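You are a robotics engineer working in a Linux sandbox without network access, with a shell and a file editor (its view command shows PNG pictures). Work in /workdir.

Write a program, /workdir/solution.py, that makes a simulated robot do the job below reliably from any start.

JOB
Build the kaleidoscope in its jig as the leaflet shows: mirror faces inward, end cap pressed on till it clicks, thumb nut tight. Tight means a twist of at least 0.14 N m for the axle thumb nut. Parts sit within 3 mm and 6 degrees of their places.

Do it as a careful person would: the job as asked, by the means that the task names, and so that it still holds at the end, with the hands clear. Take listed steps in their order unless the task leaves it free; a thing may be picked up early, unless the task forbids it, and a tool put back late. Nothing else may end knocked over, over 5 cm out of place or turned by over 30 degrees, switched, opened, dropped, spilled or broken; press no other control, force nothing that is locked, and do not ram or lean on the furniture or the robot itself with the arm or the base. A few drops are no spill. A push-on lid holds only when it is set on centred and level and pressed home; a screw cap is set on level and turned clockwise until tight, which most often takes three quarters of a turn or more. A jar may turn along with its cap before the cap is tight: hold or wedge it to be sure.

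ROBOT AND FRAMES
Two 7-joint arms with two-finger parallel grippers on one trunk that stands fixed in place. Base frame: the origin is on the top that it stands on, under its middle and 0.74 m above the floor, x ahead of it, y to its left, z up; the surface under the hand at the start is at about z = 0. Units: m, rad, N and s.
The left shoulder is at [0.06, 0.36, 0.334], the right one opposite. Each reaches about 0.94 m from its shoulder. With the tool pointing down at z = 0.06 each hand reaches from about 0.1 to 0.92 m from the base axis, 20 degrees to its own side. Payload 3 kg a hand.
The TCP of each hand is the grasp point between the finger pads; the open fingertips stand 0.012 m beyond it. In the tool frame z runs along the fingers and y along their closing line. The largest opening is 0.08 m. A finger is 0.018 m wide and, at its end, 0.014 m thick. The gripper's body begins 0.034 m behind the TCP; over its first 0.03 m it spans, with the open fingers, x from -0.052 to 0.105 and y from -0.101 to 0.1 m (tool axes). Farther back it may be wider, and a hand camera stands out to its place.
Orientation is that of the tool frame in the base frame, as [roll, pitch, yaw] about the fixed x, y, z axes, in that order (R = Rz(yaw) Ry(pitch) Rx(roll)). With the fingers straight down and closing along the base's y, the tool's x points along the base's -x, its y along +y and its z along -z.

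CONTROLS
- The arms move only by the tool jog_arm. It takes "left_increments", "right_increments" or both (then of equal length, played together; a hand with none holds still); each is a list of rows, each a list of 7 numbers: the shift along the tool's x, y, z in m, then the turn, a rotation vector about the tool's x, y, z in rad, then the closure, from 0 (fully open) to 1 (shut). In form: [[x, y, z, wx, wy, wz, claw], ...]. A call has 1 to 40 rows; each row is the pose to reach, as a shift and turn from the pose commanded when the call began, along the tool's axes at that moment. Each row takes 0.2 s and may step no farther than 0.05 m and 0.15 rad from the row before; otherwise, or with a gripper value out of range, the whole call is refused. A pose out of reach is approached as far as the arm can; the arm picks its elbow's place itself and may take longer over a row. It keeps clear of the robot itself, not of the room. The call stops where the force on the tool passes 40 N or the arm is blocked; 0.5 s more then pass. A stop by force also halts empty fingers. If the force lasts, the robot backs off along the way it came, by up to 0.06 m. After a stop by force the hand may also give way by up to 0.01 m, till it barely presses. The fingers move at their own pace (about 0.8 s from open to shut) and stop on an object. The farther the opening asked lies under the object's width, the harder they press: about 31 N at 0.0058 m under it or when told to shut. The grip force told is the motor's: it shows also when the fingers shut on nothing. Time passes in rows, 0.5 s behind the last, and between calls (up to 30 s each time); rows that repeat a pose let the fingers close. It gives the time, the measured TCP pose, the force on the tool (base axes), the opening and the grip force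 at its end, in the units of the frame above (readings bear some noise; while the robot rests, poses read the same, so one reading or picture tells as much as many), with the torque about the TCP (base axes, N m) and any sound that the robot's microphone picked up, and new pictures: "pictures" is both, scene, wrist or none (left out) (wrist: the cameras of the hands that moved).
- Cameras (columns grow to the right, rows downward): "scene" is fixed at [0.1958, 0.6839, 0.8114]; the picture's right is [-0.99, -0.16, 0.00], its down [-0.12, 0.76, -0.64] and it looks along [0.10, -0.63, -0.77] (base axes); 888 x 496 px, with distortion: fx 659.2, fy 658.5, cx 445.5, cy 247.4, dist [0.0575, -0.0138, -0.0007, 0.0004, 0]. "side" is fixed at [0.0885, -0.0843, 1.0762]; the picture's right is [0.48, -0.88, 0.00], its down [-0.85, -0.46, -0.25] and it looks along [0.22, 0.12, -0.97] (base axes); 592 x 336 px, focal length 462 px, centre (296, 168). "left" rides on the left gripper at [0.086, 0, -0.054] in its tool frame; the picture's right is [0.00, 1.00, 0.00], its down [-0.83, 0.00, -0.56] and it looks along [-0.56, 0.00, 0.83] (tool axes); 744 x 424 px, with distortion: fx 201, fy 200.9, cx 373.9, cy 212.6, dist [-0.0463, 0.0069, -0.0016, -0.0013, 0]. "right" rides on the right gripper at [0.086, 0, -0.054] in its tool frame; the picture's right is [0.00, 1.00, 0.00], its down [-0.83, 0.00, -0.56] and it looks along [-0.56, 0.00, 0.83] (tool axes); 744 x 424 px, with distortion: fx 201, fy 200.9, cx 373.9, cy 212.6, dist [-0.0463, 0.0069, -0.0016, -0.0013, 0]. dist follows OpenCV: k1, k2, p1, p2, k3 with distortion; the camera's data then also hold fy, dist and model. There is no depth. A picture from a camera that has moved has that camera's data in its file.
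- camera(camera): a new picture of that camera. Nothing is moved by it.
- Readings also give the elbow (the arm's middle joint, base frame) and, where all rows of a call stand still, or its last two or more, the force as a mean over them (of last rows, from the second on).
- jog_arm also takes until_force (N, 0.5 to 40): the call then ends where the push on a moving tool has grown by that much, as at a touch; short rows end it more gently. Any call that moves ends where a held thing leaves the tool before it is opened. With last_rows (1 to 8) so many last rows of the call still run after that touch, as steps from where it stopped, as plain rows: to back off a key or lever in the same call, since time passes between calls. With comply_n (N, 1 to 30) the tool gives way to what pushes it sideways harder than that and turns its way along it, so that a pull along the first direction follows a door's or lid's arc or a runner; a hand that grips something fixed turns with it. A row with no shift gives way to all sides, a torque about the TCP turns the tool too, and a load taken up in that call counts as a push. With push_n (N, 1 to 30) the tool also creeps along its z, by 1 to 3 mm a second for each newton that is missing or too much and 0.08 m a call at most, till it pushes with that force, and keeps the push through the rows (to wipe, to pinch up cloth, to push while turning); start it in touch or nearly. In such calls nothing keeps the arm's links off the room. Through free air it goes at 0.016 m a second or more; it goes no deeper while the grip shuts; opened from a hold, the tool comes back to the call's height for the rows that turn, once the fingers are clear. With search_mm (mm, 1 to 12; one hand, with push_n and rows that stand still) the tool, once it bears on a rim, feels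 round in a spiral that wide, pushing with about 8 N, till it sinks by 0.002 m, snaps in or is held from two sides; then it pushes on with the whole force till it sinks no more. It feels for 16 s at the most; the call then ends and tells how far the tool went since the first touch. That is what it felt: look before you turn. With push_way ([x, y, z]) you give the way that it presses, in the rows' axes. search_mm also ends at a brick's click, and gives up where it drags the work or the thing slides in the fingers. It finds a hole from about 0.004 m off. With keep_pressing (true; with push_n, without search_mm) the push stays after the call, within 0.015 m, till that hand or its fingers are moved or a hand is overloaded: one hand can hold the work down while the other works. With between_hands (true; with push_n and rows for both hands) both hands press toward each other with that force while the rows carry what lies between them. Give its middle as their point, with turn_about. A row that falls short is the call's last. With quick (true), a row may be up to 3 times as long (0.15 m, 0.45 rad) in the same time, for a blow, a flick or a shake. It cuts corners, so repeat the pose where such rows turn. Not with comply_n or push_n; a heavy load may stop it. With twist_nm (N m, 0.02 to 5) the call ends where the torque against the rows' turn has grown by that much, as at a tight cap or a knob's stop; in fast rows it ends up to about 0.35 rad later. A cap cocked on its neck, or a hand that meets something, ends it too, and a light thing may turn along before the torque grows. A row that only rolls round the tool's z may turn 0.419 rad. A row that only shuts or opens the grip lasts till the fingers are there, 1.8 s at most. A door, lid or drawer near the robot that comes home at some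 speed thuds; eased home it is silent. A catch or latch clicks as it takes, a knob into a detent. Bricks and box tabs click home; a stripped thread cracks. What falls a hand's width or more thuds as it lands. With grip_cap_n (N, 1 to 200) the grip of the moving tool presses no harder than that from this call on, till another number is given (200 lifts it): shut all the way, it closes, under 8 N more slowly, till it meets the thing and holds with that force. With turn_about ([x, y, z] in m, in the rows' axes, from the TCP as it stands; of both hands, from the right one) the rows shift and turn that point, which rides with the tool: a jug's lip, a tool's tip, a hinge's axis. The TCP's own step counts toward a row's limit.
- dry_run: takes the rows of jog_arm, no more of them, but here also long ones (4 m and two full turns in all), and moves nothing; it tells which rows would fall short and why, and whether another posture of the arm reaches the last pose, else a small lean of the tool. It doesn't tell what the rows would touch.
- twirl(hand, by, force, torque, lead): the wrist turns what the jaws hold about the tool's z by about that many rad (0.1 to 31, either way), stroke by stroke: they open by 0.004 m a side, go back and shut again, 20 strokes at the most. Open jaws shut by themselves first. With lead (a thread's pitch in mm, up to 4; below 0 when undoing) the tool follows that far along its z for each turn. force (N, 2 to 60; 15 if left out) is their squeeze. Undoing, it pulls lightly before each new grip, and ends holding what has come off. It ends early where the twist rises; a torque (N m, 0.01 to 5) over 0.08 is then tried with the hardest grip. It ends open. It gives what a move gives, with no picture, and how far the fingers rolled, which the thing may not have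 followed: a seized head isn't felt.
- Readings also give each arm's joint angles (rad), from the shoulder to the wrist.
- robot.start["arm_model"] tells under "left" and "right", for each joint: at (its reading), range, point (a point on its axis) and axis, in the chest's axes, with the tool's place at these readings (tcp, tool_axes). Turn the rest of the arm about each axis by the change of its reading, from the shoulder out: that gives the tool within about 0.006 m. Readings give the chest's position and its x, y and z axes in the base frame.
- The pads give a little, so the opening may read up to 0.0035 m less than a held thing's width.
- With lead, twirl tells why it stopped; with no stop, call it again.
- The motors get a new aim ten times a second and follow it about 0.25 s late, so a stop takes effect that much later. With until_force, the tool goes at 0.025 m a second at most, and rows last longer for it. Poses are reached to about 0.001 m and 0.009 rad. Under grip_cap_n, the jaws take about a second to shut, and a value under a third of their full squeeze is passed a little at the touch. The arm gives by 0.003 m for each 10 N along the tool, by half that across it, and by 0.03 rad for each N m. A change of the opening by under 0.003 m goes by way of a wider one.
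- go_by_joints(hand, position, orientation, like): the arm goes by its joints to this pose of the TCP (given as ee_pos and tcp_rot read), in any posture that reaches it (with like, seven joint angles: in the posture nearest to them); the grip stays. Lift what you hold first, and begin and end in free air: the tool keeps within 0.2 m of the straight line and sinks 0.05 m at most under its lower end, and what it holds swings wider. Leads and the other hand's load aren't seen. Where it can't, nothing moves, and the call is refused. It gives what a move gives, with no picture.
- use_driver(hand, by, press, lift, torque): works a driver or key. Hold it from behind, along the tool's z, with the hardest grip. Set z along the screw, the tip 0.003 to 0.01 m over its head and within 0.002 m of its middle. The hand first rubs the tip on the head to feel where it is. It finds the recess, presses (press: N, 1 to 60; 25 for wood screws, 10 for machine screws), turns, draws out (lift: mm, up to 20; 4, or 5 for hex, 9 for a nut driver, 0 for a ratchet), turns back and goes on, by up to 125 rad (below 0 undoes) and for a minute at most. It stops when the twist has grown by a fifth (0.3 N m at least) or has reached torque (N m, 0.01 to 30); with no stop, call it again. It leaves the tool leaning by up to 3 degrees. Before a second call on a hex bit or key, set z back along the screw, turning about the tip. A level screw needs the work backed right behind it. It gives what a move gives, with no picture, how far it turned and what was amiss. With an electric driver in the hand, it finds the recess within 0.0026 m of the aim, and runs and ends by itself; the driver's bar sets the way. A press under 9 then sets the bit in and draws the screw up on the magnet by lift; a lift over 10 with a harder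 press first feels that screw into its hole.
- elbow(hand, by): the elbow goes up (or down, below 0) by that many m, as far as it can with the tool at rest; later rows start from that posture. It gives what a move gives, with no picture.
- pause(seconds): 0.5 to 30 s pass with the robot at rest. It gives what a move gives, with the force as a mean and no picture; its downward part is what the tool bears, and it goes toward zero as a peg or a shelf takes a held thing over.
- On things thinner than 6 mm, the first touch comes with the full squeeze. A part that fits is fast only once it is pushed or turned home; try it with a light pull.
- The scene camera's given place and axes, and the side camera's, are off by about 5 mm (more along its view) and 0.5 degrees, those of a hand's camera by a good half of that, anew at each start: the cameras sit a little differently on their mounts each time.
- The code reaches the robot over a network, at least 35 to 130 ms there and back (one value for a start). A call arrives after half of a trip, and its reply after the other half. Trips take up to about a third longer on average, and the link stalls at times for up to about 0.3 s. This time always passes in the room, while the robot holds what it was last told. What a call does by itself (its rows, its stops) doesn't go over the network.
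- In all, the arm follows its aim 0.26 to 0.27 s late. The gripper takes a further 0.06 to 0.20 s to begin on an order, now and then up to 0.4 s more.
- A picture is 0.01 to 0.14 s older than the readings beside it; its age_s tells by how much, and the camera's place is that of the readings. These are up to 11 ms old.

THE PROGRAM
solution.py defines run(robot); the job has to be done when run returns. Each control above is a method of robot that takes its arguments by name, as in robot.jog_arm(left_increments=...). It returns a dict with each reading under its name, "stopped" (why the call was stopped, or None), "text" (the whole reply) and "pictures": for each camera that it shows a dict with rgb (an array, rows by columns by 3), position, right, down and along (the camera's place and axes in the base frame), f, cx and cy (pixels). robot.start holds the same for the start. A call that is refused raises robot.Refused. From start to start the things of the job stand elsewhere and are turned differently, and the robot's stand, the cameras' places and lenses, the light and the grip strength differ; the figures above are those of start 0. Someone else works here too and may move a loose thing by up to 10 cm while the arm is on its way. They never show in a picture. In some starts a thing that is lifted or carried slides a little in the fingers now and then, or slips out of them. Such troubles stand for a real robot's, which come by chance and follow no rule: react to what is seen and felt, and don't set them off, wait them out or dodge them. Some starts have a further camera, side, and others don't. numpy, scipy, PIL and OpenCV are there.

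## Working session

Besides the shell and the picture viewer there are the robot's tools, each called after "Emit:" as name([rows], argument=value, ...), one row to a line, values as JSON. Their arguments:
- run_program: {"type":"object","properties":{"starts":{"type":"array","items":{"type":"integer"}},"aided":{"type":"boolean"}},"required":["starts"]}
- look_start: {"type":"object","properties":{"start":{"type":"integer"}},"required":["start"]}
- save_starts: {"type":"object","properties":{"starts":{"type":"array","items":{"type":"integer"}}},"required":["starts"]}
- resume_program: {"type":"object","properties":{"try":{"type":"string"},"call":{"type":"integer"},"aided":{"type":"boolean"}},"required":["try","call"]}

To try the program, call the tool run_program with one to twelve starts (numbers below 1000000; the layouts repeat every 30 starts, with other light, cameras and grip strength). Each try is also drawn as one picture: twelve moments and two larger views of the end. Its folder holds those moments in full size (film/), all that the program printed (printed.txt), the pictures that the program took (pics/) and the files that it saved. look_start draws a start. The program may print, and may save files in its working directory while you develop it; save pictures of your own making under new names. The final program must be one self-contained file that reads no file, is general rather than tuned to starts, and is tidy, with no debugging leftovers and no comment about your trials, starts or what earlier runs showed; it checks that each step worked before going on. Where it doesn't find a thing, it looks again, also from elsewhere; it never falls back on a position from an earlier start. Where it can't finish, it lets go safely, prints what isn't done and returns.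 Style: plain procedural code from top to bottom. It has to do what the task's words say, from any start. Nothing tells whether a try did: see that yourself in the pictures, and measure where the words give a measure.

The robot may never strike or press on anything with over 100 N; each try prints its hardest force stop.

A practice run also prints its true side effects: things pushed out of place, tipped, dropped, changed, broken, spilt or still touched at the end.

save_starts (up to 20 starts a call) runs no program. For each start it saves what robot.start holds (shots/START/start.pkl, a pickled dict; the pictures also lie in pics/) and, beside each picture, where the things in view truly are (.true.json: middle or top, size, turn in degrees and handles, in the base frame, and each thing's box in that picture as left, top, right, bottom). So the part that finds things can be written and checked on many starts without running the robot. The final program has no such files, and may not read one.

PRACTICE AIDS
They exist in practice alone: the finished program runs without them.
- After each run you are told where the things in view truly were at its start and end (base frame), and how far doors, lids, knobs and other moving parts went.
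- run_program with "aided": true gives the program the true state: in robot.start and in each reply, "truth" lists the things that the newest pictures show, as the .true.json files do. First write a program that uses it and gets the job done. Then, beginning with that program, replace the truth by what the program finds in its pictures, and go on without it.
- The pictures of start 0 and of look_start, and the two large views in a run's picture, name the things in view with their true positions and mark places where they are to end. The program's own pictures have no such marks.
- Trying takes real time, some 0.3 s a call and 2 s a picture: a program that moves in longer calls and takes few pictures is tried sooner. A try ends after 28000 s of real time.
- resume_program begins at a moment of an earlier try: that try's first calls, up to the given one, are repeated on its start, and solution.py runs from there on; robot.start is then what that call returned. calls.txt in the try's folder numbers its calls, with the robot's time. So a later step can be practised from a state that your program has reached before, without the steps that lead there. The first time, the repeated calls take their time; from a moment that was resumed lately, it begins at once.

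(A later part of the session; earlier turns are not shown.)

Emit:
run_program(starts=[0,1,2,3,5,6,9,11,14,15,20,26], aided=true)

```text
start 0: the program ran to its end; ended at 109 s after 85 calls; force stops 0; side effects: none; picture: runs/029_start0/film.png
truly, at the start (base frame, m): mirror strip middle [0.299, 0.2, 0.077], turned -90.0 degrees; mirror strip middle [0.299, 0.265, 0.077], turned -90.0 degrees; mirror strip middle [0.299, 0.33, 0.077], turned -90.0 degrees; red colour wheel middle [0.404, -0.181, 0.019], turned -122.0 degrees; green colour wheel middle [0.243, -0.295, 0.018], turned 57.0 degrees; black spacer middle [0.408, 0.086, 0.017], turned 41.0 degrees; brass end cap middle [0.352, 0.173, 0.024], turned -109.0 degrees; axle thumb nut middle [0.245, 0.033, 0.019], turned 123.0 degrees; kaleidoscope leaflet middle [0.622, 0.023, 0.133], turned -88.0 degrees; kaleidoscope barrel middle [0.317, 0.07, 0.106], turned -90.0 degrees; kaleidoscope work board middle [0.32, 0.07, 0.021], turned -90.0 degrees
truly, at the end (base frame, m): mirror strip middle [0.299, 0.2, 0.077], turned -90.0 degrees; mirror strip middle [0.299, 0.265, 0.077], turned -90.0 degrees; mirror strip middle [0.299, 0.33, 0.077], turned -90.0 degrees; red colour wheel middle [0.404, -0.181, 0.019], turned -122.0 degrees; green colour wheel middle [0.243, -0.295, 0.018], turned 57.0 degrees; black spacer middle [0.408, 0.086, 0.017], turned 41.0 degrees; brass end cap middle [0.352, 0.173, 0.024], turned -109.0 degrees; axle thumb nut middle [0.245, 0.033, 0.019], turned 123.0 degrees; kaleidoscope barrel middle [0.317, 0.07, 0.106], turned -90.0 degrees; kaleidoscope work board middle [0.32, 0.07, 0.021], turned -90.0 degrees; label middle [0.249, 0.8, 0.075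], turned -90.0 degrees; kaleidoscope leaflet middle [0.622, 0.023, 0.133], turned -88.0 degrees; label feeder middle [0.286, 0.8, 0.038], turned -90.0 degrees
[0.463, -1.319, -0.866, 2.318, -0.878, 1.866, -0.161] [-0.1709, 0.5463, 0.4673] None
visit t 4.8 [391.2 -49.9 377.1] e [ 0.1  0.1 -0. ] [-3.  2. -2.] F [0.0, -0.9, 0.8] w 0.0804 [ 0.457 -0.012  0.141  1.948  0.325  1.709  0.562]  
visit t 8.0 [ 340.9 -114.6  247. ] e [ 0.3 -0.2 -0.1] [-3.  2. -0.] F [-0.1, 1.3, 0.0] w 0.0804 [ 0.55  -0.054  0.243  2.332 -0.134  1.443 -0.204]  
visit t 13.7 [317.4 -90.1 279.5] e [-0.3 -0.1 -0.3] [ 0.  2. -2.] F [-1.1, 0.3, 0.0] w 0.0804 [ 0.461 -0.644  0.471  2.857  0.017  0.648 -2.274]  
visit t 17.2 [295.  203.7 280.5] e [-0.4 -0.1  0.3] [ 0. -0.  2.] F [-0.4, 0.2, -0.1] w 0.0804 [ 1.089  0.131  0.148  2.14  -0.728  0.653 -1.719]  
visit t 20.2 [320.   70.2 240. ] e [0.  0.2 0. ] [-1. -5. -0.] F [-0.1, -0.2, 0.3] w 0.0804 [ 0.918 -0.012  0.11   2.342 -0.003  0.81  -2.112]  
visit t 25.2 [320.   70.3 239.8] e [ 0.   0.3 -0.2] [-0. -2. -1.] F [0.6, 0.8, -0.3] w 0.0804 [ 0.881 -0.01   0.145  2.34   0.     0.813 -0.543]  
visit t 30.1 [319.9  70.2 239.7] e [-0.1  0.2 -0.3] [-4. -3.  4.] F [0.1, 0.2, -0.5] w 0.0804 [ 0.848 -0.01   0.18   2.339 -0.003  0.813  1.028]  
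visit t 34.3 [365.7 108.2 180.1] e [-0.3 -0.4  0.1] [ 1. -3. -1.] F [0.6, -0.1, 0.4] w 0.0804 [0.798 0.564 0.175 1.642 0.058 1.515 0.255]  
visit t 37.5 [274.1 108.3 179.8] e [ 0.1 -0.3 -0.2] [-1.  3.  0.] F [0.6, 0.4, 0.7] w 0.0804 [ 0.806  0.304  0.518  2.131 -0.742  1.173 -0.668]  
visit t 43.5 [313.3 199.6 175.5] e [ 0.6 -0.4 -0.1] [-1. -2. -1.] F [-0.8, 0.3, -0.7] w 0.0804 [ 0.864  0.482  0.23   1.817  0.232  1.035 -2.199]  
visit t 46.6 [312.3 329.5 175.1] e [-0.4 -0.5 -0.5] [1. 4. 1.] F [0.2, -0.1, -0.1] w 0.0804 [ 1.016  0.869  0.197  1.164  0.18   1.267 -2.054]  
cap [140   0] 12
red wheel [160   0] 14
spacer [40  0] 16
green wheel [ 0 30] 18
nut [140   0] 20
real 161.13179898262024

start 1: the program ran to its end; ended at 103 s after 84 calls; force stops 0; side effects: none; picture: runs/029_start1/film.png
truly, at the start (base frame, m): mirror strip middle [0.349, 0.05, 0.077], turned -90.0 degrees; mirror strip middle [0.349, 0.115, 0.077], turned -90.0 degrees; mirror strip middle [0.349, 0.18, 0.077], turned -90.0 degrees; red colour wheel middle [0.492, -0.363, 0.019], turned -83.0 degrees; green colour wheel middle [0.254, -0.079, 0.019], turned 43.0 degrees; black spacer middle [0.317, -0.21, 0.017], turned -14.0 degrees; brass end cap middle [0.453, -0.023, 0.024], turned 16.0 degrees; axle thumb nut middle [0.248, -0.371, 0.019], turned -89.0 degrees; kaleidoscope leaflet middle [0.657, -0.103, 0.133], turned -89.0 degrees; kaleidoscope barrel middle [0.367, -0.08, 0.106], turned -90.0 degrees; kaleidoscope work board middle [0.37, -0.08, 0.021], turned -90.0 degrees
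truly, at the end (base frame, m): mirror strip middle [0.349, 0.05, 0.077], turned -90.0 degrees; mirror strip middle [0.349, 0.115, 0.077], turned -90.0 degrees; mirror strip middle [0.349, 0.18, 0.077], turned -90.0 degrees; red colour wheel middle [0.492, -0.363, 0.019], turned -83.0 degrees; green colour wheel middle [0.254, -0.079, 0.019], turned 43.0 degrees; black spacer middle [0.317, -0.21, 0.017], turned -14.0 degrees; brass end cap middle [0.453, -0.023, 0.024], turned 16.0 degrees; axle thumb nut middle [0.248, -0.371, 0.019], turned -89.0 degrees; kaleidoscope barrel middle [0.367, -0.08, 0.106], turned -90.0 degrees; kaleidoscope work board middle [0.37, -0.08, 0.021], turned -90.0 degrees; label middle [0.299, 0.65, 0.075], turned -90.0 degrees; label feeder middle [0.336, 0.65, 0.038], turned -90.0 degrees
[0.461, -1.321, -0.867, 2.316, -0.878, 1.868, -0.162] [-0.1737, 0.5474, 0.4653] None
visit t 4.8 [390.9 -49.7 377.2] e [-0.2  0.3  0.1] [-0. -1.  1.] F [0.2, -0.8, 0.0] w 0.0801 [ 0.415 -0.014  0.185  1.95   0.325  1.705  0.56 ]  
visit t 8.1 [ 390.6 -264.4  247.3] e [0.  0.  0.2] [ 1. -1. -1.] F [0.2, 0.8, 0.3] w 0.0801 [ 0.351 -0.199  0.099  2.505 -0.309  1.349 -0.454]  
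visit t 12.6 [ 371.9 -218.2  279.7] e [ 0.5  0.5 -0.1] [-1.  1. -2.] F [0.3, 0.1, 0.3] w 0.0801 [ 0.668 -0.717 -0.173  2.916 -0.555  0.782 -1.897]  
visit t 15.3 [345.1  53.9 280.2] e [-0.3  0.1 -0. ] [ 1.  2. -1.] F [0.8, 0.8, 0.4] w 0.0801 [ 0.829 -0.194  0.155  2.555 -0.686  0.438 -1.923]  
visit t 18.1 [370.  -80.1 240.1] e [ 0.  -0.1  0.1] [ 2. -3.  0.] F [0.9, -0.5, -0.3] w 0.0801 [ 0.644 -0.258  0.093  2.615  0.031  0.78  -2.431]  
visit t 22.8 [370.2 -80.1 239.8] e [ 0.2 -0.1 -0.2] [-2. -2. -2.] F [-0.3, -0.6, -0.6] w 0.0801 [ 0.634 -0.255  0.103  2.611  0.033  0.785 -0.859]  
visit t 27.6 [370.1 -80.3 239.9] e [ 0.1 -0.3 -0.1] [-4.  0. -2.] F [-0.4, 0.7, -0.2] w 0.0801 [ 0.571 -0.257  0.166  2.611  0.054  0.787  0.695]  
visit t 31.4 [415.7 -42.  180.1] e [-0.3 -0.6  0.1] [-3. -0.  3.] F [-0.2, -0.5, -0.6] w 0.0801 [ 0.578  0.347  0.157  1.981 -0.033  1.412  0.058]  
visit t 34.5 [324.1 -41.1 180.4] e [0.1 0.3 0.4] [2. 0. 2.] F [0.0, -0.9, -0.4] w 0.0801 [ 0.838 -0.044  0.223  2.574 -0.764  0.895 -0.808]  
visit t 40.4 [362.3  50.1 175.9] e [-0.4  0.1  0.3] [-1.  2.  1.] F [-0.9, 0.4, -0.3] w 0.0801 [ 0.66   0.234  0.204  2.176  0.26   0.986 -2.45 ]  
visit t 42.8 [362.4 180.1 175.8] e [-0.3  0.1  0.2] [-1.  2.  1.] F [-1.0, -0.2, -0.3] w 0.0801 [ 0.817  0.504  0.192  1.768  0.225  1.084 -2.274]  
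cap [100   0] 12
red wheel [120   0] 14
spacer [20 20] 16
green wheel [280   0] 18
nut [ 0 30] 20
real 152.15175080299377

start 2: the program ran to its end; ended at 111 s after 88 calls; force stops 0; side effects: none; picture: runs/029_start2/film.png
truly, at the start (base frame, m): mirror strip middle [0.349, 0.1, 0.077], turned -90.0 degrees; mirror strip middle [0.349, 0.165, 0.077], turned -90.0 degrees; mirror strip middle [0.349, 0.23, 0.077], turned -90.0 degrees; red colour wheel middle [0.264, -0.315, 0.019], turned 144.0 degrees; green colour wheel middle [0.383, -0.214, 0.019], turned 86.0 degrees; black spacer middle [0.312, -0.09, 0.017], turned 32.0 degrees; brass end cap middle [0.241, 0.111, 0.024], turned -140.0 degrees; axle thumb nut middle [0.429, -0.005, 0.019], turned 150.0 degrees; kaleidoscope leaflet middle [0.669, -0.036, 0.133], turned -89.0 degrees; kaleidoscope barrel middle [0.367, -0.03, 0.106], turned -90.0 degrees
truly, at the end (base frame, m): mirror strip middle [0.349, 0.1, 0.077], turned -90.0 degrees; mirror strip middle [0.349, 0.165, 0.077], turned -90.0 degrees; mirror strip middle [0.349, 0.23, 0.077], turned -90.0 degrees; red colour wheel middle [0.264, -0.315, 0.019], turned 144.0 degrees; green colour wheel middle [0.383, -0.214, 0.019], turned 86.0 degrees; black spacer middle [0.312, -0.09, 0.017], turned 32.0 degrees; brass end cap middle [0.241, 0.111, 0.024], turned -140.0 degrees; axle thumb nut middle [0.429, -0.005, 0.019], turned 150.0 degrees; kaleidoscope barrel middle [0.367, -0.03, 0.106], turned -90.0 degrees; kaleidoscope work board middle [0.37, -0.03, 0.021], turned -90.0 degrees; kaleidoscope leaflet middle [0.669, -0.036, 0.133], turned -89.0 degrees; label middle [0.299, 0.7, 0.075], turned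 -90.0 degrees; label feeder middle [0.336, 0.7, 0.038], turned -90.0 degrees
[0.463, -1.321, -0.864, 2.32, -0.881, 1.866, -0.166] [-0.1752, 0.5481, 0.4635] None
visit t 5.4 [391.  -49.7 377.4] e [-0.1  0.3  0.3] [ 0. -1.  1.] F [-0.2, -0.7, 0.7] w 0.0799 [ 0.321 -0.014  0.278  1.95   0.325  1.707  0.557]  
visit t 8.5 [ 390.5 -214.6  246.8] e [-0.1 -0.2 -0.3] [-2. -0. -5.] F [0.6, -0.3, -0.2] w 0.0799 [ 0.307 -0.126  0.244  2.421 -0.248  1.382 -0.387]  
visit t 13.2 [ 371.2 -168.8  279.9] e [-0.2 -0.1  0.1] [1. 2. 0.] F [-0.6, 0.3, 0.1] w 0.0799 [ 0.508 -0.604  0.14   2.85  -0.318  0.721 -1.939]  
visit t 15.9 [345.3 103.5 280.5] e [-0.1 -0.3  0.3] [ 1.  2. -4.] F [-0.8, -0.2, 0.4] w 0.0799 [ 0.867 -0.07   0.178  2.407 -0.707  0.496 -1.859]  
visit t 18.7 [370.  -29.7 240. ] e [0.  0.3 0. ] [-2. -2.  3.] F [0.1, 0.6, -0.5] w 0.0799 [ 0.728 -0.15   0.089  2.503  0.016  0.791 -2.339]  
visit t 23.3 [369.6 -30.2 240.2] e [-0.4 -0.2  0.2] [ 0.  2. -2.] F [-0.1, 0.3, -0.3] w 0.0799 [ 0.689 -0.154  0.127  2.503  0.03   0.792 -0.773]  
visit t 28.1 [369.9 -29.9 239.7] e [-0.1  0.1 -0.3] [ 0. -2. -1.] F [0.9, 0.8, -1.2] w 0.0799 [ 0.635 -0.154  0.183  2.505  0.037  0.787  0.789]  
visit t 32.0 [416.    8.7 179.9] e [ 0.   0.1 -0.1] [-1. -1.  2.] F [-0.4, 0.2, -0.1] w 0.0799 [ 0.661  0.44   0.138  1.838 -0.002  1.459  0.105]  
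visit t 35.2 [324.3   8.2 179.8] e [ 0.3 -0.4 -0.2] [-0. -2.  3.] F [0.0, -0.8, -0.2] w 0.0799 [ 0.883  0.073  0.241  2.424 -0.747  0.962 -0.784]  
visit t 41.0 [362.4 100.1 175.6] e [-0.3  0.1  0. ] [-5. -1.  4.] F [0.9, -0.7, -0.7] w 0.0799 [ 0.745  0.332  0.18   2.033  0.251  1.014 -2.381]  
visit t 43.6 [362.7 230.  175.6] e [0. 0. 0.] [ 3. -2.  4.] F [-0.6, 0.8, -0.4] w 0.0799 [ 0.841  0.632  0.223  1.567  0.183  1.14  -2.203]  
cap [200   0] 12
red wheel [120   0] 14
spacer [320   0] 16
green wheel [180   0] 18
nut [100  30] 20
real 164.45477390289307

start 3: the program ran to its end; ended at 121 s after 86 calls; force stops 0; side effects: none; picture: runs/029_start3/film.png
truly, at the start (base frame, m): mirror strip middle [0.349, 0.0, 0.077], turned -90.0 degrees; mirror strip middle [0.349, 0.065, 0.077], turned -90.0 degrees; mirror strip middle [0.349, 0.13, 0.077], turned -90.0 degrees; red colour wheel middle [0.29, -0.325, 0.019], turned 88.0 degrees; green colour wheel middle [0.258, -0.043, 0.019], turned -96.0 degrees; black spacer middle [0.191, -0.334, 0.005], turned 74.0 degrees; brass end cap middle [0.507, -0.166, 0.024], turned 43.0 degrees; axle thumb nut middle [0.484, -0.252, 0.019], turned 160.0 degrees; kaleidoscope leaflet middle [0.673, -0.111, 0.133], turned -87.0 degrees; kaleidoscope barrel middle [0.367, -0.13, 0.106], turned -90.0 degrees; kaleidoscope work board middle [0.37, -0.13, 0.021], turned -90.0 degrees
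truly, at the end (base frame, m): mirror strip middle [0.349, 0.0, 0.077], turned -90.0 degrees; mirror strip middle [0.349, 0.065, 0.077], turned -90.0 degrees; mirror strip middle [0.349, 0.13, 0.077], turned -90.0 degrees; red colour wheel middle [0.29, -0.325, 0.019], turned 88.0 degrees; green colour wheel middle [0.258, -0.043, 0.019], turned -96.0 degrees; black spacer middle [0.191, -0.334, 0.005], turned 74.0 degrees; brass end cap middle [0.507, -0.166, 0.024], turned 43.0 degrees; axle thumb nut middle [0.484, -0.252, 0.019], turned 160.0 degrees; kaleidoscope barrel middle [0.367, -0.13, 0.106], turned -90.0 degrees; kaleidoscope work board middle [0.37, -0.13, 0.021], turned -90.0 degrees; kaleidoscope leaflet middle [0.673, -0.111, 0.133], turned -87.0 degrees; label middle [0.299, 0.6, 0.075], turned -90.0 degrees; label feeder middle [0.336, 0.6, 0.038], turned -90.0 degrees
[0.461, -1.321, -0.866, 2.318, -0.878, 1.866, -0.168] [-0.1758, 0.5461, 0.4641] None
visit t 5.3 [390.6 -49.3 376.8] e [-0.5  0.7 -0.3] [-1.  1.  2.] F [0.1, -0.9, -0.3] w 0.0798 [ 0.309 -0.012  0.291  1.95   0.326  1.705  0.559]  
visit t 8.7 [ 390.7 -314.6  246.9] e [ 0.1 -0.2 -0.2] [ 1. -0. -4.] F [-0.6, 1.5, 0.1] w 0.0798 [ 0.206 -0.258  0.131  2.573 -0.356  1.309 -0.541]  
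visit t 13.1 [ 382.1 -249.8  279.7] e [-0.1  0.1 -0.1] [-3.  2. -1.] F [-0.4, -0.8, -0.4] w 0.0798 [ 0.325 -0.681  0.131  2.889 -0.326  0.808 -1.798]  
visit t 15.8 [345.6   3.7 280.1] e [ 0.2 -0.1 -0.1] [ 2. -3. -4.] F [0.5, -0.3, 0.1] w 0.0798 [ 0.744 -0.325  0.171  2.698 -0.632  0.38  -2.021]  
visit t 18.5 [ 370.3 -130.   240. ] e [0.3 0.  0. ] [-4.  4.  3.] F [0.2, 0.9, 0.0] w 0.0798 [ 0.562 -0.353  0.079  2.704  0.037  0.796 -2.534]  
visit t 23.3 [ 370.1 -130.1  240. ] e [ 0.1 -0.1  0. ] [4. 2. 2.] F [0.1, -0.1, 0.7] w 0.0798 [ 0.536 -0.356  0.105  2.707  0.056  0.791 -0.977]  
visit t 28.1 [ 369.8 -129.8  240. ] e [-0.2  0.2  0. ] [-1. -0.  2.] F [0.1, 0.5, 0.2] w 0.0798 [ 0.522 -0.358  0.122  2.707  0.061  0.789  0.592]  
visit t 31.9 [416.1 -91.8 180.1] e [ 0.1 -0.4  0.1] [ 3. -2.  3.] F [-0.7, 0.6, -0.7] w 0.0798 [ 0.548  0.26   0.112  2.11  -0.049  1.363 -0.012]  
visit t 34.9 [324.  -91.  180.1] e [-0.   0.4  0.1] [-3.  1. -2.] F [0.8, 0.8, -0.3] w 0.0798 [ 0.794 -0.159  0.199  2.712 -0.791  0.843 -0.838]  
visit t 41.0 [362.3  -0.  176. ] e [-0.4 -0.   0.4] [ 3. -0.  3.] F [-0.6, -0.7, -0.5] w 0.0798 [ 0.744  0.136  0.052  2.307  0.295  0.967 -2.55 ]  
visit t 43.4 [362.8 129.9 175.5] e [ 0.1 -0.1 -0.1] [ 3. -0.  4.] F [-0.2, 0.5, 0.1] w 0.0798 [ 0.819  0.389  0.134  1.943  0.271  1.035 -2.363]  
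cap [340   0] 12
red wheel [200  20] 14
spacer [220  45] 16
green wheel [40  0] 18
nut [80  0] 20
real 181.45740962028503

start 5: the program ran to its end; ended at 143 s after 98 calls; force stops 0; side effects: none; picture: runs/029_start5/film.png
truly, at the start (base frame, m): mirror strip middle [0.299, 0.0, 0.077], turned -90.0 degrees; mirror strip middle [0.299, 0.065, 0.077], turned -90.0 degrees; mirror strip middle [0.299, 0.13, 0.077], turned -90.0 degrees; red colour wheel middle [0.194, -0.255, 0.019], turned 160.0 degrees; green colour wheel middle [0.152, -0.136, 0.018], turned 89.0 degrees; black spacer middle [0.23, -0.476, 0.017], turned -115.0 degrees; brass end cap middle [0.237, 0.026, 0.024], turned -54.0 degrees; axle thumb nut middle [0.447, -0.379, 0.019], turned 4.0 degrees; kaleidoscope leaflet middle [0.61, -0.057, 0.133], turned -87.0 degrees; kaleidoscope barrel middle [0.317, -0.13, 0.106], turned -90.0 degrees; kaleidoscope work board middle [0.32, -0.13, 0.021], turned -90.0 degrees
truly, at the end (base frame, m): mirror strip middle [0.299, 0.0, 0.077], turned -90.0 degrees; mirror strip middle [0.299, 0.065, 0.077], turned -90.0 degrees; mirror strip middle [0.299, 0.13, 0.077], turned -90.0 degrees; red colour wheel middle [0.194, -0.255, 0.019], turned 160.0 degrees; green colour wheel middle [0.152, -0.136, 0.018], turned 89.0 degrees; brass end cap middle [0.237, 0.026, 0.024], turned -54.0 degrees; axle thumb nut middle [0.447, -0.379, 0.019], turned 4.0 degrees; kaleidoscope barrel middle [0.317, -0.13, 0.106], turned -90.0 degrees; kaleidoscope work board middle [0.32, -0.13, 0.021], turned -90.0 degrees; kaleidoscope leaflet middle [0.61, -0.057, 0.133], turned -87.0 degrees
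[0.461, -1.321, -0.864, 2.321, -0.883, 1.866, -0.164] [-0.1764, 0.5453, 0.4653] None
visit t 6.0 [390.7 -50.  377.1] e [-0.4  0.  -0. ] [ 3. -2. -0.] F [0.8, -0.6, 0.4] w 0.0803 [ 0.475 -0.016  0.124  1.953  0.326  1.703  0.559]  
visit t 9.4 [ 340.1 -314.8  247.2] e [-0.5 -0.4  0.1] [ 4. -3.  4.] F [-0.8, -0.9, 0.5] w 0.0803 [ 0.222 -0.417  0.164  2.714 -0.307  1.321 -0.545]  
visit t 12.7 [ 332.4 -249.7  280.2] e [0.2 0.2 0.4] [-3. -1. -2.] F [-0.3, 0.7, -0.3] w 0.0803 [ 1.044 -0.958 -0.489  2.943 -0.819  1.189 -1.347]  
visit t 15.6 [295.1   3.4 280.2] e [-0.3 -0.4 -0. ] [-3.  0. -2.] F [0.6, 0.0, 0.3] w 0.0803 [ 0.855 -0.417  0.18   2.765 -0.611  0.449 -1.946]  
visit t 18.4 [ 319.3 -129.9  240.3] e [-0.7  0.1  0.3] [ 4. -0.  0.] F [0.8, -0.4, 0.7] w 0.0803 [ 0.668 -0.494  0.061  2.822  0.044  0.812 -2.449]  
visit t 23.1 [ 320.1 -130.3  239.7] e [ 0.1 -0.3 -0.3] [ 2. -2. -2.] F [-0.8, -0.2, 0.2] w 0.0803 [ 0.625 -0.494  0.108  2.822  0.072  0.81  -0.899]  
visit t 27.9 [ 320.4 -130.3  240.2] e [ 0.4 -0.3  0.2] [4. 0. 2.] F [0.0, 0.3, -1.0] w 0.0803 [ 0.611 -0.496  0.12   2.822  0.082  0.81   0.66 ]  
visit t 31.9 [366.2 -91.4 180.1] e [0.2 0.  0.1] [-0.  2. -4.] F [-0.4, 0.0, -0.2] w 0.0803 [0.646 0.164 0.07  2.25  0.003 1.323 0.021]  
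visit t 35.0 [274.2 -91.1 179.6] e [ 0.2  0.3 -0.4] [-3. -2. -1.] F [-0.4, 0.1, -0.4] w 0.0803 [ 0.901 -0.229  0.223  2.78  -0.709  0.883 -0.785]  
visit t 41.2 [312.7  -0.4 175.8] e [ 0.  -0.4  0.2] [-1. -0. -0.] F [-0.4, 0.4, -0.1] w 0.0803 [ 0.848  0.051  0.026  2.424  0.333  0.923 -2.503]  
visit t 43.8 [312.9 130.  175.5] e [ 0.2  0.  -0.1] [-1. -0. -0.] F [-0.6, 0.0, -0.3] w 0.0803 [ 0.873  0.319  0.15   2.056  0.3    0.979 -2.316]  
cap [  0 -20] 12
red wheel [120  38] 14
spacer [340   0] 16
green wheel [20 38] 18
nut [280   0] 20
real 210.90144753456116

start 6: the program ran to its end; ended at 119 s after 89 calls; force stops 0; side effects: none; picture: runs/029_start6/film.png
truly, at the start (base frame, m): mirror strip middle [0.349, 0.05, 0.077], turned -90.0 degrees; mirror strip middle [0.349, 0.115, 0.077], turned -90.0 degrees; mirror strip middle [0.349, 0.18, 0.077], turned -90.0 degrees; red colour wheel middle [0.198, -0.24, 0.017], turned 26.0 degrees; green colour wheel middle [0.499, -0.193, 0.019], turned 32.0 degrees; black spacer middle [0.306, -0.135, 0.017], turned -2.0 degrees; brass end cap middle [0.434, -0.411, 0.024], turned 85.0 degrees; axle thumb nut middle [0.252, -0.352, 0.019], turned 65.0 degrees; kaleidoscope leaflet middle [0.673, -0.016, 0.133], turned -90.0 degrees; kaleidoscope barrel middle [0.367, -0.08, 0.106], turned -90.0 degrees; kaleidoscope work board middle [0.37, -0.08, 0.021], turned -90.0 degrees
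truly, at the end (base frame, m): mirror strip middle [0.349, 0.05, 0.077], turned -90.0 degrees; mirror strip middle [0.349, 0.115, 0.077], turned -90.0 degrees; mirror strip middle [0.349, 0.18, 0.077], turned -90.0 degrees; red colour wheel middle [0.198, -0.24, 0.017], turned 26.0 degrees; green colour wheel middle [0.499, -0.193, 0.019], turned 32.0 degrees; black spacer middle [0.289, -0.226, 0.017], turned -11.0 degrees; brass end cap middle [0.434, -0.411, 0.024], turned 85.0 degrees; axle thumb nut middle [0.252, -0.352, 0.019], turned 65.0 degrees; kaleidoscope barrel middle [0.367, -0.08, 0.106], turned -90.0 degrees; kaleidoscope work board middle [0.37, -0.08, 0.021], turned -90.0 degrees; label middle [0.299, 0.65, 0.075], turned -90.0 degrees; label feeder middle [0.336, 0.65, 0.038], turned -90.0 degrees
[0.461, -1.318, -0.866, 2.318, -0.878, 1.866, -0.164] [-0.1744, 0.5483, 0.4676] None
visit t 5.7 [390.9 -50.  377. ] e [-0.2  0.  -0.1] [ 0. -0.  1.] F [0.1, 0.0, -0.1] w 0.0804 [ 0.288 -0.014  0.311  1.951  0.326  1.705  0.557]  
visit t 9.1 [ 390.5 -264.6  247. ] e [-0.1 -0.2 -0.1] [-0. -1.  2.] F [1.0, 0.2, -0.9] w 0.0804 [ 0.302 -0.199  0.148  2.506 -0.305  1.346 -0.461]  
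visit t 13.9 [ 371.7 -219.1  279.3] e [ 0.3 -0.4 -0.5] [ 4.  1. -2.] F [0.8, 0.5, -0.1] w 0.0804 [ 0.637 -0.717 -0.145  2.922 -0.525  0.77  -1.92 ]  
visit t 16.9 [345.1  53.9 279.8] e [-0.3  0.1 -0.4] [1. 2. 3.] F [-1.0, 1.1, 0.8] w 0.0804 [ 0.852 -0.192  0.133  2.555 -0.696  0.436 -1.92 ]  
visit t 19.9 [370.4 -79.8 240.3] e [0.4 0.2 0.3] [ 1. -0. -2.] F [0.0, -0.2, -0.8] w 0.0804 [ 0.651 -0.255  0.084  2.611  0.03   0.785 -2.429]  
visit t 25.0 [370.5 -79.9 239.8] e [ 0.5  0.1 -0.2] [2. 1. 2.] F [-0.3, 0.4, 0.8] w 0.0804 [ 0.585 -0.257  0.15   2.613  0.056  0.784 -0.88 ]  
visit t 30.0 [370.3 -80.  240. ] e [0.3 0.  0. ] [-2.  0. -2.] F [0.1, 1.2, -0.5] w 0.0804 [ 0.595 -0.257  0.141  2.611  0.047  0.787  0.702]  
visit t 34.2 [416.2 -41.7 179.6] e [ 0.2 -0.3 -0.4] [-1.  2.  3.] F [1.5, 0.4, -0.3] w 0.0804 [ 0.595  0.347  0.136  1.981 -0.024  1.412  0.049]  
visit t 37.5 [324.1 -41.5 180.1] e [ 0.1 -0.1  0.1] [2. 0. 1.] F [-0.2, -0.5, -0.2] w 0.0804 [ 0.735 -0.045  0.326  2.574 -0.759  0.892 -0.81 ]  
visit t 43.8 [362.8  49.5 175.8] e [ 0.1 -0.5  0.2] [-1. -0. -1.] F [-0.6, 0.5, 1.0] w 0.0804 [ 0.674  0.23   0.188  2.18   0.264  0.983 -2.452]  
visit t 46.6 [362.3 179.7 175.1] e [-0.4 -0.3 -0.5] [-1. -0. -1.] F [0.6, -0.4, -0.4] w 0.0804 [ 0.822  0.504  0.185  1.77   0.229  1.08  -2.274]  
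cap [0 0] 12
red wheel [ 0 20] 14
spacer [280   0] 16
green wheel [240   0] 18
nut [0 0] 20
nut failed the arm has no room for a straight move
real 174.0212984085083

start 9: the program ran to its end; ended at 219 s after 164 calls; force stops 0; side effects: none; picture: runs/029_start9/film.png
truly, at the start (base frame, m): mirror strip middle [0.349, 0.05, 0.077], turned -90.0 degrees; mirror strip middle [0.349, 0.115, 0.077], turned -90.0 degrees; mirror strip middle [0.349, 0.18, 0.077], turned -90.0 degrees; red colour wheel middle [0.191, -0.139, 0.016], turned -162.0 degrees; green colour wheel middle [0.346, -0.359, 0.019], turned 43.0 degrees; black spacer middle [0.32, -0.459, 0.006], turned -17.0 degrees; brass end cap middle [0.463, -0.391, 0.024], turned -124.0 degrees; axle thumb nut middle [0.231, -0.396, 0.019], turned -9.0 degrees; kaleidoscope barrel middle [0.367, -0.08, 0.106], turned -90.0 degrees; kaleidoscope leaflet middle [0.661, -0.155, 0.133], turned -89.0 degrees; kaleidoscope work board middle [0.37, -0.08, 0.021], turned -90.0 degrees
truly, at the end (base frame, m): mirror strip middle [0.349, 0.05, 0.077], turned -90.0 degrees; mirror strip middle [0.349, 0.115, 0.077], turned -90.0 degrees; mirror strip middle [0.349, 0.18, 0.077], turned -90.0 degrees; red colour wheel middle [0.191, -0.139, 0.016], turned -162.0 degrees; green colour wheel middle [0.346, -0.359, 0.019], turned 43.0 degrees; black spacer middle [0.32, -0.459, 0.006], turned -17.0 degrees; brass end cap middle [0.463, -0.391, 0.024], turned -124.0 degrees; axle thumb nut middle [0.231, -0.396, 0.019], turned -9.0 degrees; kaleidoscope barrel middle [0.367, -0.08, 0.106], turned -90.0 degrees; kaleidoscope work board middle [0.37, -0.08, 0.021], turned -90.0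 degrees; label feeder middle [0.336, 0.65, 0.038], turned -90.0 degrees
[0.461, -1.319, -0.866, 2.318, -0.878, 1.868, -0.159] [-0.1749, 0.5463, 0.4663] None
setback the arm cannot get there
visit t 7.2 [ 390.2 -264.5  247. ] e [-0.4 -0.1 -0.1] [-2. -3. -2.] F [-0.1, 0.0, 0.0] w 0.0802 [ 0.278 -0.201  0.175  2.506 -0.3    1.346 -0.461]  
visit t 11.6 [ 371.2 -218.6  279.9] e [-0.2  0.1  0.1] [4. 1. 1.] F [0.4, 0.6, 0.0] w 0.0802 [ 0.775 -0.737 -0.288  2.911 -0.648  0.82  -1.834]  
visit t 14.3 [345.2  53.7 280.2] e [-0.2 -0.1 -0. ] [2. 3. 1.] F [0.0, -0.2, 0.7] w 0.0802 [ 0.834 -0.194  0.148  2.555 -0.686  0.436 -1.925]  
visit t 17.1 [369.8 -79.9 239.6] e [-0.2  0.1 -0.4] [-2. -2. -2.] F [0.6, -0.5, 0.6] w 0.0802 [ 0.651 -0.255  0.086  2.615  0.03   0.782 -2.426]  
visit t 21.8 [369.8 -80.  239.6] e [-0.2  0.  -0.4] [ 0.  2. -2.] F [1.0, 0.6, -0.3] w 0.0802 [ 0.599 -0.257  0.138  2.613  0.051  0.785 -0.873]  
visit t 26.5 [369.8 -80.  240.5] e [-0.2  0.   0.5] [-2. -3.  0.] F [-0.2, -0.1, -0.7] w 0.0802 [ 0.579 -0.26   0.161  2.613  0.054  0.785  0.696]  
visit t 30.4 [416.1 -41.3 180.3] e [0.1 0.1 0.3] [ 4.  3. -5.] F [0.2, 0.7, -0.7] w 0.0802 [ 0.581  0.347  0.15   1.981 -0.023  1.408  0.054]  
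visit t 33.5 [324.4 -41.4 180.1] e [0.4 0.  0.1] [ 1.  1. -0.] F [0.5, -0.5, 0.6] w 0.0802 [ 0.817 -0.044  0.244  2.574 -0.763  0.894 -0.808]  
visit t 39.2 [362.7  50.1 175.4] e [ 0.   0.1 -0.2] [-1. -2. -2.] F [-1.7, -1.0, -0.9] w 0.0802 [ 0.702  0.23   0.162  2.18   0.272  0.981 -2.457]  
visit t 41.7 [362.7 180.  175.2] e [ 0.   0.  -0.4] [-1. -2.  0.] F [-0.7, -0.3, -0.4] w 0.0802 [ 0.827  0.503  0.18   1.77   0.23   1.079 -2.278]  
cap [140   0] 11
red wheel [160   0] 13
spacer failed arrays used as indices must be of integer (or boolean) type
green wheel [220  20] 15
nut [220  38] 17
real 285.023588180542

start 11: the program ran to its end; ended at 218 s after 139 calls; force stops 0; side effects: none; picture: runs/029_start11/film.png
truly, at the start (base frame, m): mirror strip middle [0.299, 0.2, 0.077], turned -90.0 degrees; mirror strip middle [0.299, 0.265, 0.077], turned -90.0 degrees; mirror strip middle [0.299, 0.33, 0.077], turned -90.0 degrees; red colour wheel middle [0.149, -0.097, 0.017], turned -63.0 degrees; green colour wheel middle [0.229, -0.253, 0.019], turned 111.0 degrees; black spacer middle [0.433, 0.039, 0.017], turned -149.0 degrees; brass end cap middle [0.262, -0.076, 0.024], turned -56.0 degrees; axle thumb nut middle [0.162, -0.005, 0.019], turned 142.0 degrees; kaleidoscope leaflet middle [0.62, 0.008, 0.133], turned -92.0 degrees; kaleidoscope barrel middle [0.317, 0.07, 0.106], turned -90.0 degrees; kaleidoscope work board middle [0.32, 0.07, 0.021], turned -90.0 degrees
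truly, at the end (base frame, m): mirror strip middle [0.299, 0.2, 0.077], turned -90.0 degrees; mirror strip middle [0.299, 0.265, 0.077], turned -90.0 degrees; mirror strip middle [0.299, 0.33, 0.077], turned -90.0 degrees; red colour wheel middle [0.149, -0.097, 0.017], turned -63.0 degrees; green colour wheel middle [0.229, -0.253, 0.019], turned 111.0 degrees; black spacer middle [0.433, 0.039, 0.017], turned -149.0 degrees; brass end cap middle [0.262, -0.076, 0.024], turned -56.0 degrees; axle thumb nut middle [0.203, 0.084, 0.019], turned 147.0 degrees; kaleidoscope barrel middle [0.317, 0.07, 0.106], turned -90.0 degrees; kaleidoscope work board middle [0.32, 0.07, 0.021], turned -90.0 degrees; label feeder middle [0.286, 0.8, 0.038], turned -90.0 degrees; kaleidoscope leaflet middle [0.62, 0.008, 0.133], turned -92.0 degrees
[0.463, -1.321, -0.864, 2.318, -0.878, 1.868, -0.164] [-0.1744, 0.5467, 0.4616] None
visit t 5.1 [391.2 -49.9 377.2] e [0.1 0.1 0.1] [ 1. -1.  3.] F [-0.6, 1.0, 0.0] w 0.0802 [ 0.133 -0.016  0.464  1.95   0.328  1.705  0.553]  
visit t 8.1 [ 340.9 -114.9  247.1] e [ 0.3 -0.5 -0. ] [ 4.  1. -1.] F [0.9, 0.3, -0.5] w 0.0802 [ 0.586 -0.058  0.202  2.335 -0.133  1.438 -0.206]  
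visit t 13.7 [317.2 -89.5 279.4] e [-0.5  0.5 -0.4] [-1.  4. -3.] F [0.0, -0.6, 0.9] w 0.0802 [ 0.475 -0.637  0.457  2.854  0.     0.649 -2.258]  
visit t 17.0 [295.4 204.1 280.4] e [0.  0.3 0.2] [ 1. -0.  2.] F [-0.1, -1.3, 0.2] w 0.0802 [ 1.11   0.131  0.126  2.14  -0.721  0.651 -1.724]  
visit t 20.1 [320.1  69.9 240.2] e [ 0.1 -0.1  0.2] [-1.  2.  2.] F [-0.1, -0.6, -0.2] w 0.0802 [ 0.941 -0.012  0.086  2.339  0.003  0.813 -2.119]  
visit t 24.9 [320.   69.6 239.6] e [ 0.  -0.4 -0.4] [ 2. -0.  4.] F [0.4, -0.2, -0.1] w 0.0802 [ 0.904 -0.012  0.124  2.342  0.002  0.81  -0.55 ]  
visit t 29.9 [319.8  70.  239.5] e [-0.2  0.  -0.5] [0. 0. 0.] F [0.5, 0.2, -0.9] w 0.0802 [ 0.867 -0.01   0.159  2.34   0.003  0.812  1.023]  
visit t 34.0 [366.2 108.4 180.4] e [ 0.2 -0.2  0.4] [ 2. -0.  2.] F [-1.1, 0.9, -0.6] w 0.0802 [0.812 0.564 0.157 1.639 0.068 1.518 0.248]  
visit t 37.3 [274.1 108.7 179.6] e [ 0.1  0.1 -0.4] [ 3. -2. -2.] F [-0.1, 0.6, -0.6] w 0.0802 [ 0.822  0.3    0.504  2.133 -0.744  1.166 -0.665]  
visit t 43.3 [312.4 199.8 175.6] e [-0.3 -0.2  0. ] [ 1. -0.  1.] F [-0.1, -0.7, -0.3] w 0.0802 [ 0.887  0.48   0.206  1.817  0.248  1.037 -2.213]  
visit t 46.4 [312.9 330.  175.8] e [0.2 0.  0.2] [0. 2. 2.] F [-0.4, 0.2, 0.7] w 0.0802 [ 1.021  0.871  0.19   1.159  0.183  1.271 -2.054]  
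cap [180   0] 12
red wheel [160 -20] 14
spacer failed the arm cannot get there
green wheel [320   0] 16
nut [300   0] 18
real 320.48758268356323

start 14: the program ran to its end; ended at 117 s after 93 calls; force stops 0; side effects: none; picture: runs/029_start14/film.png
truly, at the start (base frame, m): mirror strip middle [0.349, 0.05, 0.077], turned -90.0 degrees; mirror strip middle [0.349, 0.115, 0.077], turned -90.0 degrees; mirror strip middle [0.349, 0.18, 0.077], turned -90.0 degrees; red colour wheel middle [0.231, -0.321, 0.019], turned -131.0 degrees; green colour wheel middle [0.475, -0.076, 0.019], turned 161.0 degrees; black spacer middle [0.26, -0.037, 0.017], turned 145.0 degrees; brass end cap middle [0.427, 0.039, 0.024], turned -127.0 degrees; axle thumb nut middle [0.485, -0.295, 0.019], turned -80.0 degrees; kaleidoscope barrel middle [0.367, -0.08, 0.106], turned -90.0 degrees; kaleidoscope leaflet middle [0.688, -0.018, 0.133], turned -90.0 degrees; kaleidoscope work board middle [0.37, -0.08, 0.021], turned -90.0 degrees
truly, at the end (base frame, m): mirror strip middle [0.349, 0.05, 0.077], turned -90.0 degrees; mirror strip middle [0.349, 0.115, 0.077], turned -90.0 degrees; mirror strip middle [0.349, 0.18, 0.077], turned -90.0 degrees; red colour wheel middle [0.231, -0.321, 0.019], turned -131.0 degrees; green colour wheel middle [0.475, -0.076, 0.019], turned 161.0 degrees; black spacer middle [0.26, -0.037, 0.017], turned 145.0 degrees; brass end cap middle [0.427, 0.039, 0.024], turned -127.0 degrees; axle thumb nut middle [0.485, -0.295, 0.019], turned -80.0 degrees; kaleidoscope barrel middle [0.367, -0.08, 0.106], turned -90.0 degrees; kaleidoscope work board middle [0.37, -0.08, 0.021], turned -90.0 degrees; kaleidoscope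 leaflet middle [0.688, -0.018, 0.133], turned -90.0 degrees; label middle [0.299, 0.65, 0.075], turned -90.0 degrees; label feeder middle [0.336, 0.65, 0.038], turned -90.0 degrees
[0.463, -1.316, -0.867, 2.316, -0.878, 1.868, -0.161] [-0.1758, 0.5474, 0.4654] None
visit t 4.9 [391.2 -50.1 377.1] e [ 0.1 -0.1 -0. ] [-1. -0. -3.] F [-0.6, -0.2, 0.0] w 0.0798 [ 0.489 -0.014  0.11   1.951  0.326  1.705  0.562]  
visit t 8.1 [ 390.4 -264.6  246.9] e [-0.2 -0.2 -0.2] [-1. -3.  2.] F [0.2, -0.7, -0.8] w 0.0798 [ 0.326 -0.199  0.127  2.506 -0.309  1.347 -0.456]  
visit t 12.7 [ 371.7 -218.6  279.2] e [ 0.3  0.1 -0.6] [ 2.  3. -2.] F [0.4, 0.3, 1.2] w 0.0798 [ 0.656 -0.717 -0.162  2.918 -0.539  0.777 -1.909]  
visit t 16.9 [345.3  54.1 280.3] e [-0.1  0.3  0.1] [-0. -3.  1.] F [0.0, 0.4, 0.3] w 0.0798 [ 0.833 -0.194  0.152  2.555 -0.696  0.438 -1.916]  
visit t 19.6 [370.  -80.1 239.7] e [ 0.  -0.1 -0.3] [2. 0. 3.] F [0.1, 1.1, 0.2] w 0.0798 [ 0.641 -0.257  0.094  2.615  0.035  0.782 -2.436]  
visit t 24.3 [370.1 -80.1 239.8] e [ 0.1 -0.1 -0.2] [ 0. -2.  4.] F [-0.4, -0.3, -0.9] w 0.0798 [ 0.62  -0.258  0.115  2.615  0.04   0.782 -0.869]  
visit t 29.1 [370.2 -80.  240. ] e [0.2 0.  0. ] [ 2. -2. -1.] F [-0.7, -1.0, -1.2] w 0.0798 [ 0.607 -0.258  0.129  2.615  0.047  0.782  0.7  ]  
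visit t 33.0 [415.6 -41.1 180.1] e [-0.4  0.3  0.1] [-1.  2. -4.] F [-0.9, 0.3, 0.9] w 0.0798 [ 0.606  0.347  0.126  1.979 -0.019  1.412  0.052]  
visit t 36.0 [324.1 -41.8 179.7] e [ 0.1 -0.4 -0.3] [-2. -0.  2.] F [0.5, -0.4, -0.1] w 0.0798 [ 0.745 -0.044  0.318  2.574 -0.763  0.895 -0.808]  
visit t 41.9 [362.8  50.  175.8] e [0.1 0.  0.2] [-3.  2.  1.] F [-0.3, 0.0, 0.4] w 0.0798 [ 0.637  0.236  0.225  2.176  0.253  0.984 -2.445]  
visit t 44.6 [362.7 180.2 175.4] e [ 0.   0.2 -0.2] [ 1. -0.  1.] F [-0.2, 0.2, -0.7] w 0.0798 [ 0.82   0.504  0.187  1.768  0.229  1.08  -2.278]  
cap [220   0] 12
red wheel [60 38] 14
spacer [220   0] 16
green wheel [280   0] 18
nut [80  0] 20
real 169.55619931221008

start 15: the program ran to its end; ended at 1288 s after 880 calls; force stops 0; side effects: none; picture: runs/029_start15/film.png
truly, at the start (base frame, m): mirror strip middle [0.299, 0.0, 0.077], turned -90.0 degrees; mirror strip middle [0.299, 0.065, 0.077], turned -90.0 degrees; mirror strip middle [0.299, 0.13, 0.077], turned -90.0 degrees; red colour wheel middle [0.243, -0.402, 0.019], turned -112.0 degrees; green colour wheel middle [0.199, -0.161, 0.019], turned -13.0 degrees; black spacer middle [0.175, -0.071, 0.017], turned -168.0 degrees; brass end cap middle [0.424, -0.085, 0.024], turned 65.0 degrees; axle thumb nut middle [0.141, -0.435, 0.012], turned -90.0 degrees; kaleidoscope barrel middle [0.317, -0.13, 0.106], turned -90.0 degrees; kaleidoscope leaflet middle [0.618, -0.055, 0.133], turned -95.0 degrees; kaleidoscope work board middle [0.32, -0.13, 0.021], turned -90.0 degrees
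truly, at the end (base frame, m): mirror strip middle [0.299, 0.0, 0.077], turned -90.0 degrees; mirror strip middle [0.299, 0.065, 0.077], turned -90.0 degrees; mirror strip middle [0.299, 0.13, 0.077], turned -90.0 degrees; red colour wheel middle [0.243, -0.402, 0.019], turned -112.0 degrees; green colour wheel middle [0.199, -0.161, 0.019], turned -13.0 degrees; black spacer middle [0.175, -0.071, 0.017], turned -168.0 degrees; brass end cap middle [0.424, -0.085, 0.024], turned 65.0 degrees; axle thumb nut middle [0.141, -0.435, 0.012], turned -90.0 degrees; kaleidoscope barrel middle [0.317, -0.13, 0.106], turned -90.0 degrees; kaleidoscope work board middle [0.32, -0.13, 0.021], turned -90.0 degrees; label feeder middle [0.286, 0.6, 0.038], turned -90.0 degrees; kaleidoscope leaflet middle [0.618, -0.055, 0.133], turned -95.0 degrees
[0.463, -1.321, -0.866, 2.318, -0.88, 1.868, -0.161] [-0.1737, 0.5479, 0.4646] None
visit t 5.8 [390.9 -49.9 377.3] e [-0.2  0.1  0.2] [-0. -1. -4.] F [0.3, 0.6, -0.4] w 0.0799 [ 0.506 -0.016  0.093  1.953  0.326  1.702  0.564]  
visit t 9.1 [ 340.5 -314.4  247.3] e [-0.1  0.   0.2] [-0. -1. -3.] F [-0.5, 0.4, 0.6] w 0.0799 [ 0.216 -0.412  0.171  2.71  -0.305  1.325 -0.539]  
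visit t 12.4 [ 332.4 -250.1  279.8] e [ 0.2 -0.2 -0. ] [-0.  0. -2.] F [0.3, 0.3, 1.8] w 0.0799 [ 1.051 -0.965 -0.501  2.944 -0.826  1.194 -1.346]  
visit t 15.4 [295.3   3.8 280.4] e [-0.1  0.   0.2] [-1. -2. -3.] F [0.3, 0.5, 0.1] w 0.0799 [ 0.86  -0.417  0.173  2.765 -0.623  0.447 -1.936]  
visit t 18.2 [ 320.4 -130.2  239.5] e [ 0.4 -0.2 -0.5] [-2.  2. -3.] F [0.6, 0.9, -0.3] w 0.0799 [ 0.668 -0.489  0.059  2.819  0.037  0.812 -2.443]  
visit t 23.0 [ 319.7 -130.1  240.3] e [-0.3 -0.1  0.3] [ 2.  2. -2.] F [0.6, -0.4, 0.2] w 0.0799 [ 0.607 -0.494  0.126  2.82   0.084  0.815 -0.908]  
visit t 27.8 [ 319.8 -130.   240.1] e [-0.2  0.   0.1] [-2. -4. -2.] F [0.2, 0.5, 0.6] w 0.0799 [ 0.621 -0.494  0.113  2.822  0.07   0.81   0.674]  
visit t 31.7 [366.1 -91.8 180.7] e [ 0.1 -0.4  0.7] [ 2. -0.  1.] F [-0.4, -0.4, 0.4] w 0.0799 [0.658 0.161 0.059 2.251 0.002 1.321 0.017]  
visit t 34.8 [273.5 -91.7 180.1] e [-0.5 -0.3  0.1] [-3.  0.  1.] F [0.4, -0.2, -0.1] w 0.0799 [ 0.909 -0.234  0.216  2.784 -0.705  0.883 -0.789]  
visit t 41.1 [312.6  -0.1 175.7] e [-0.1 -0.1  0.1] [ 1. -2.  1.] F [0.3, 0.2, 1.3] w 0.0799 [ 0.864  0.051  0.012  2.426  0.335  0.92  -2.505]  
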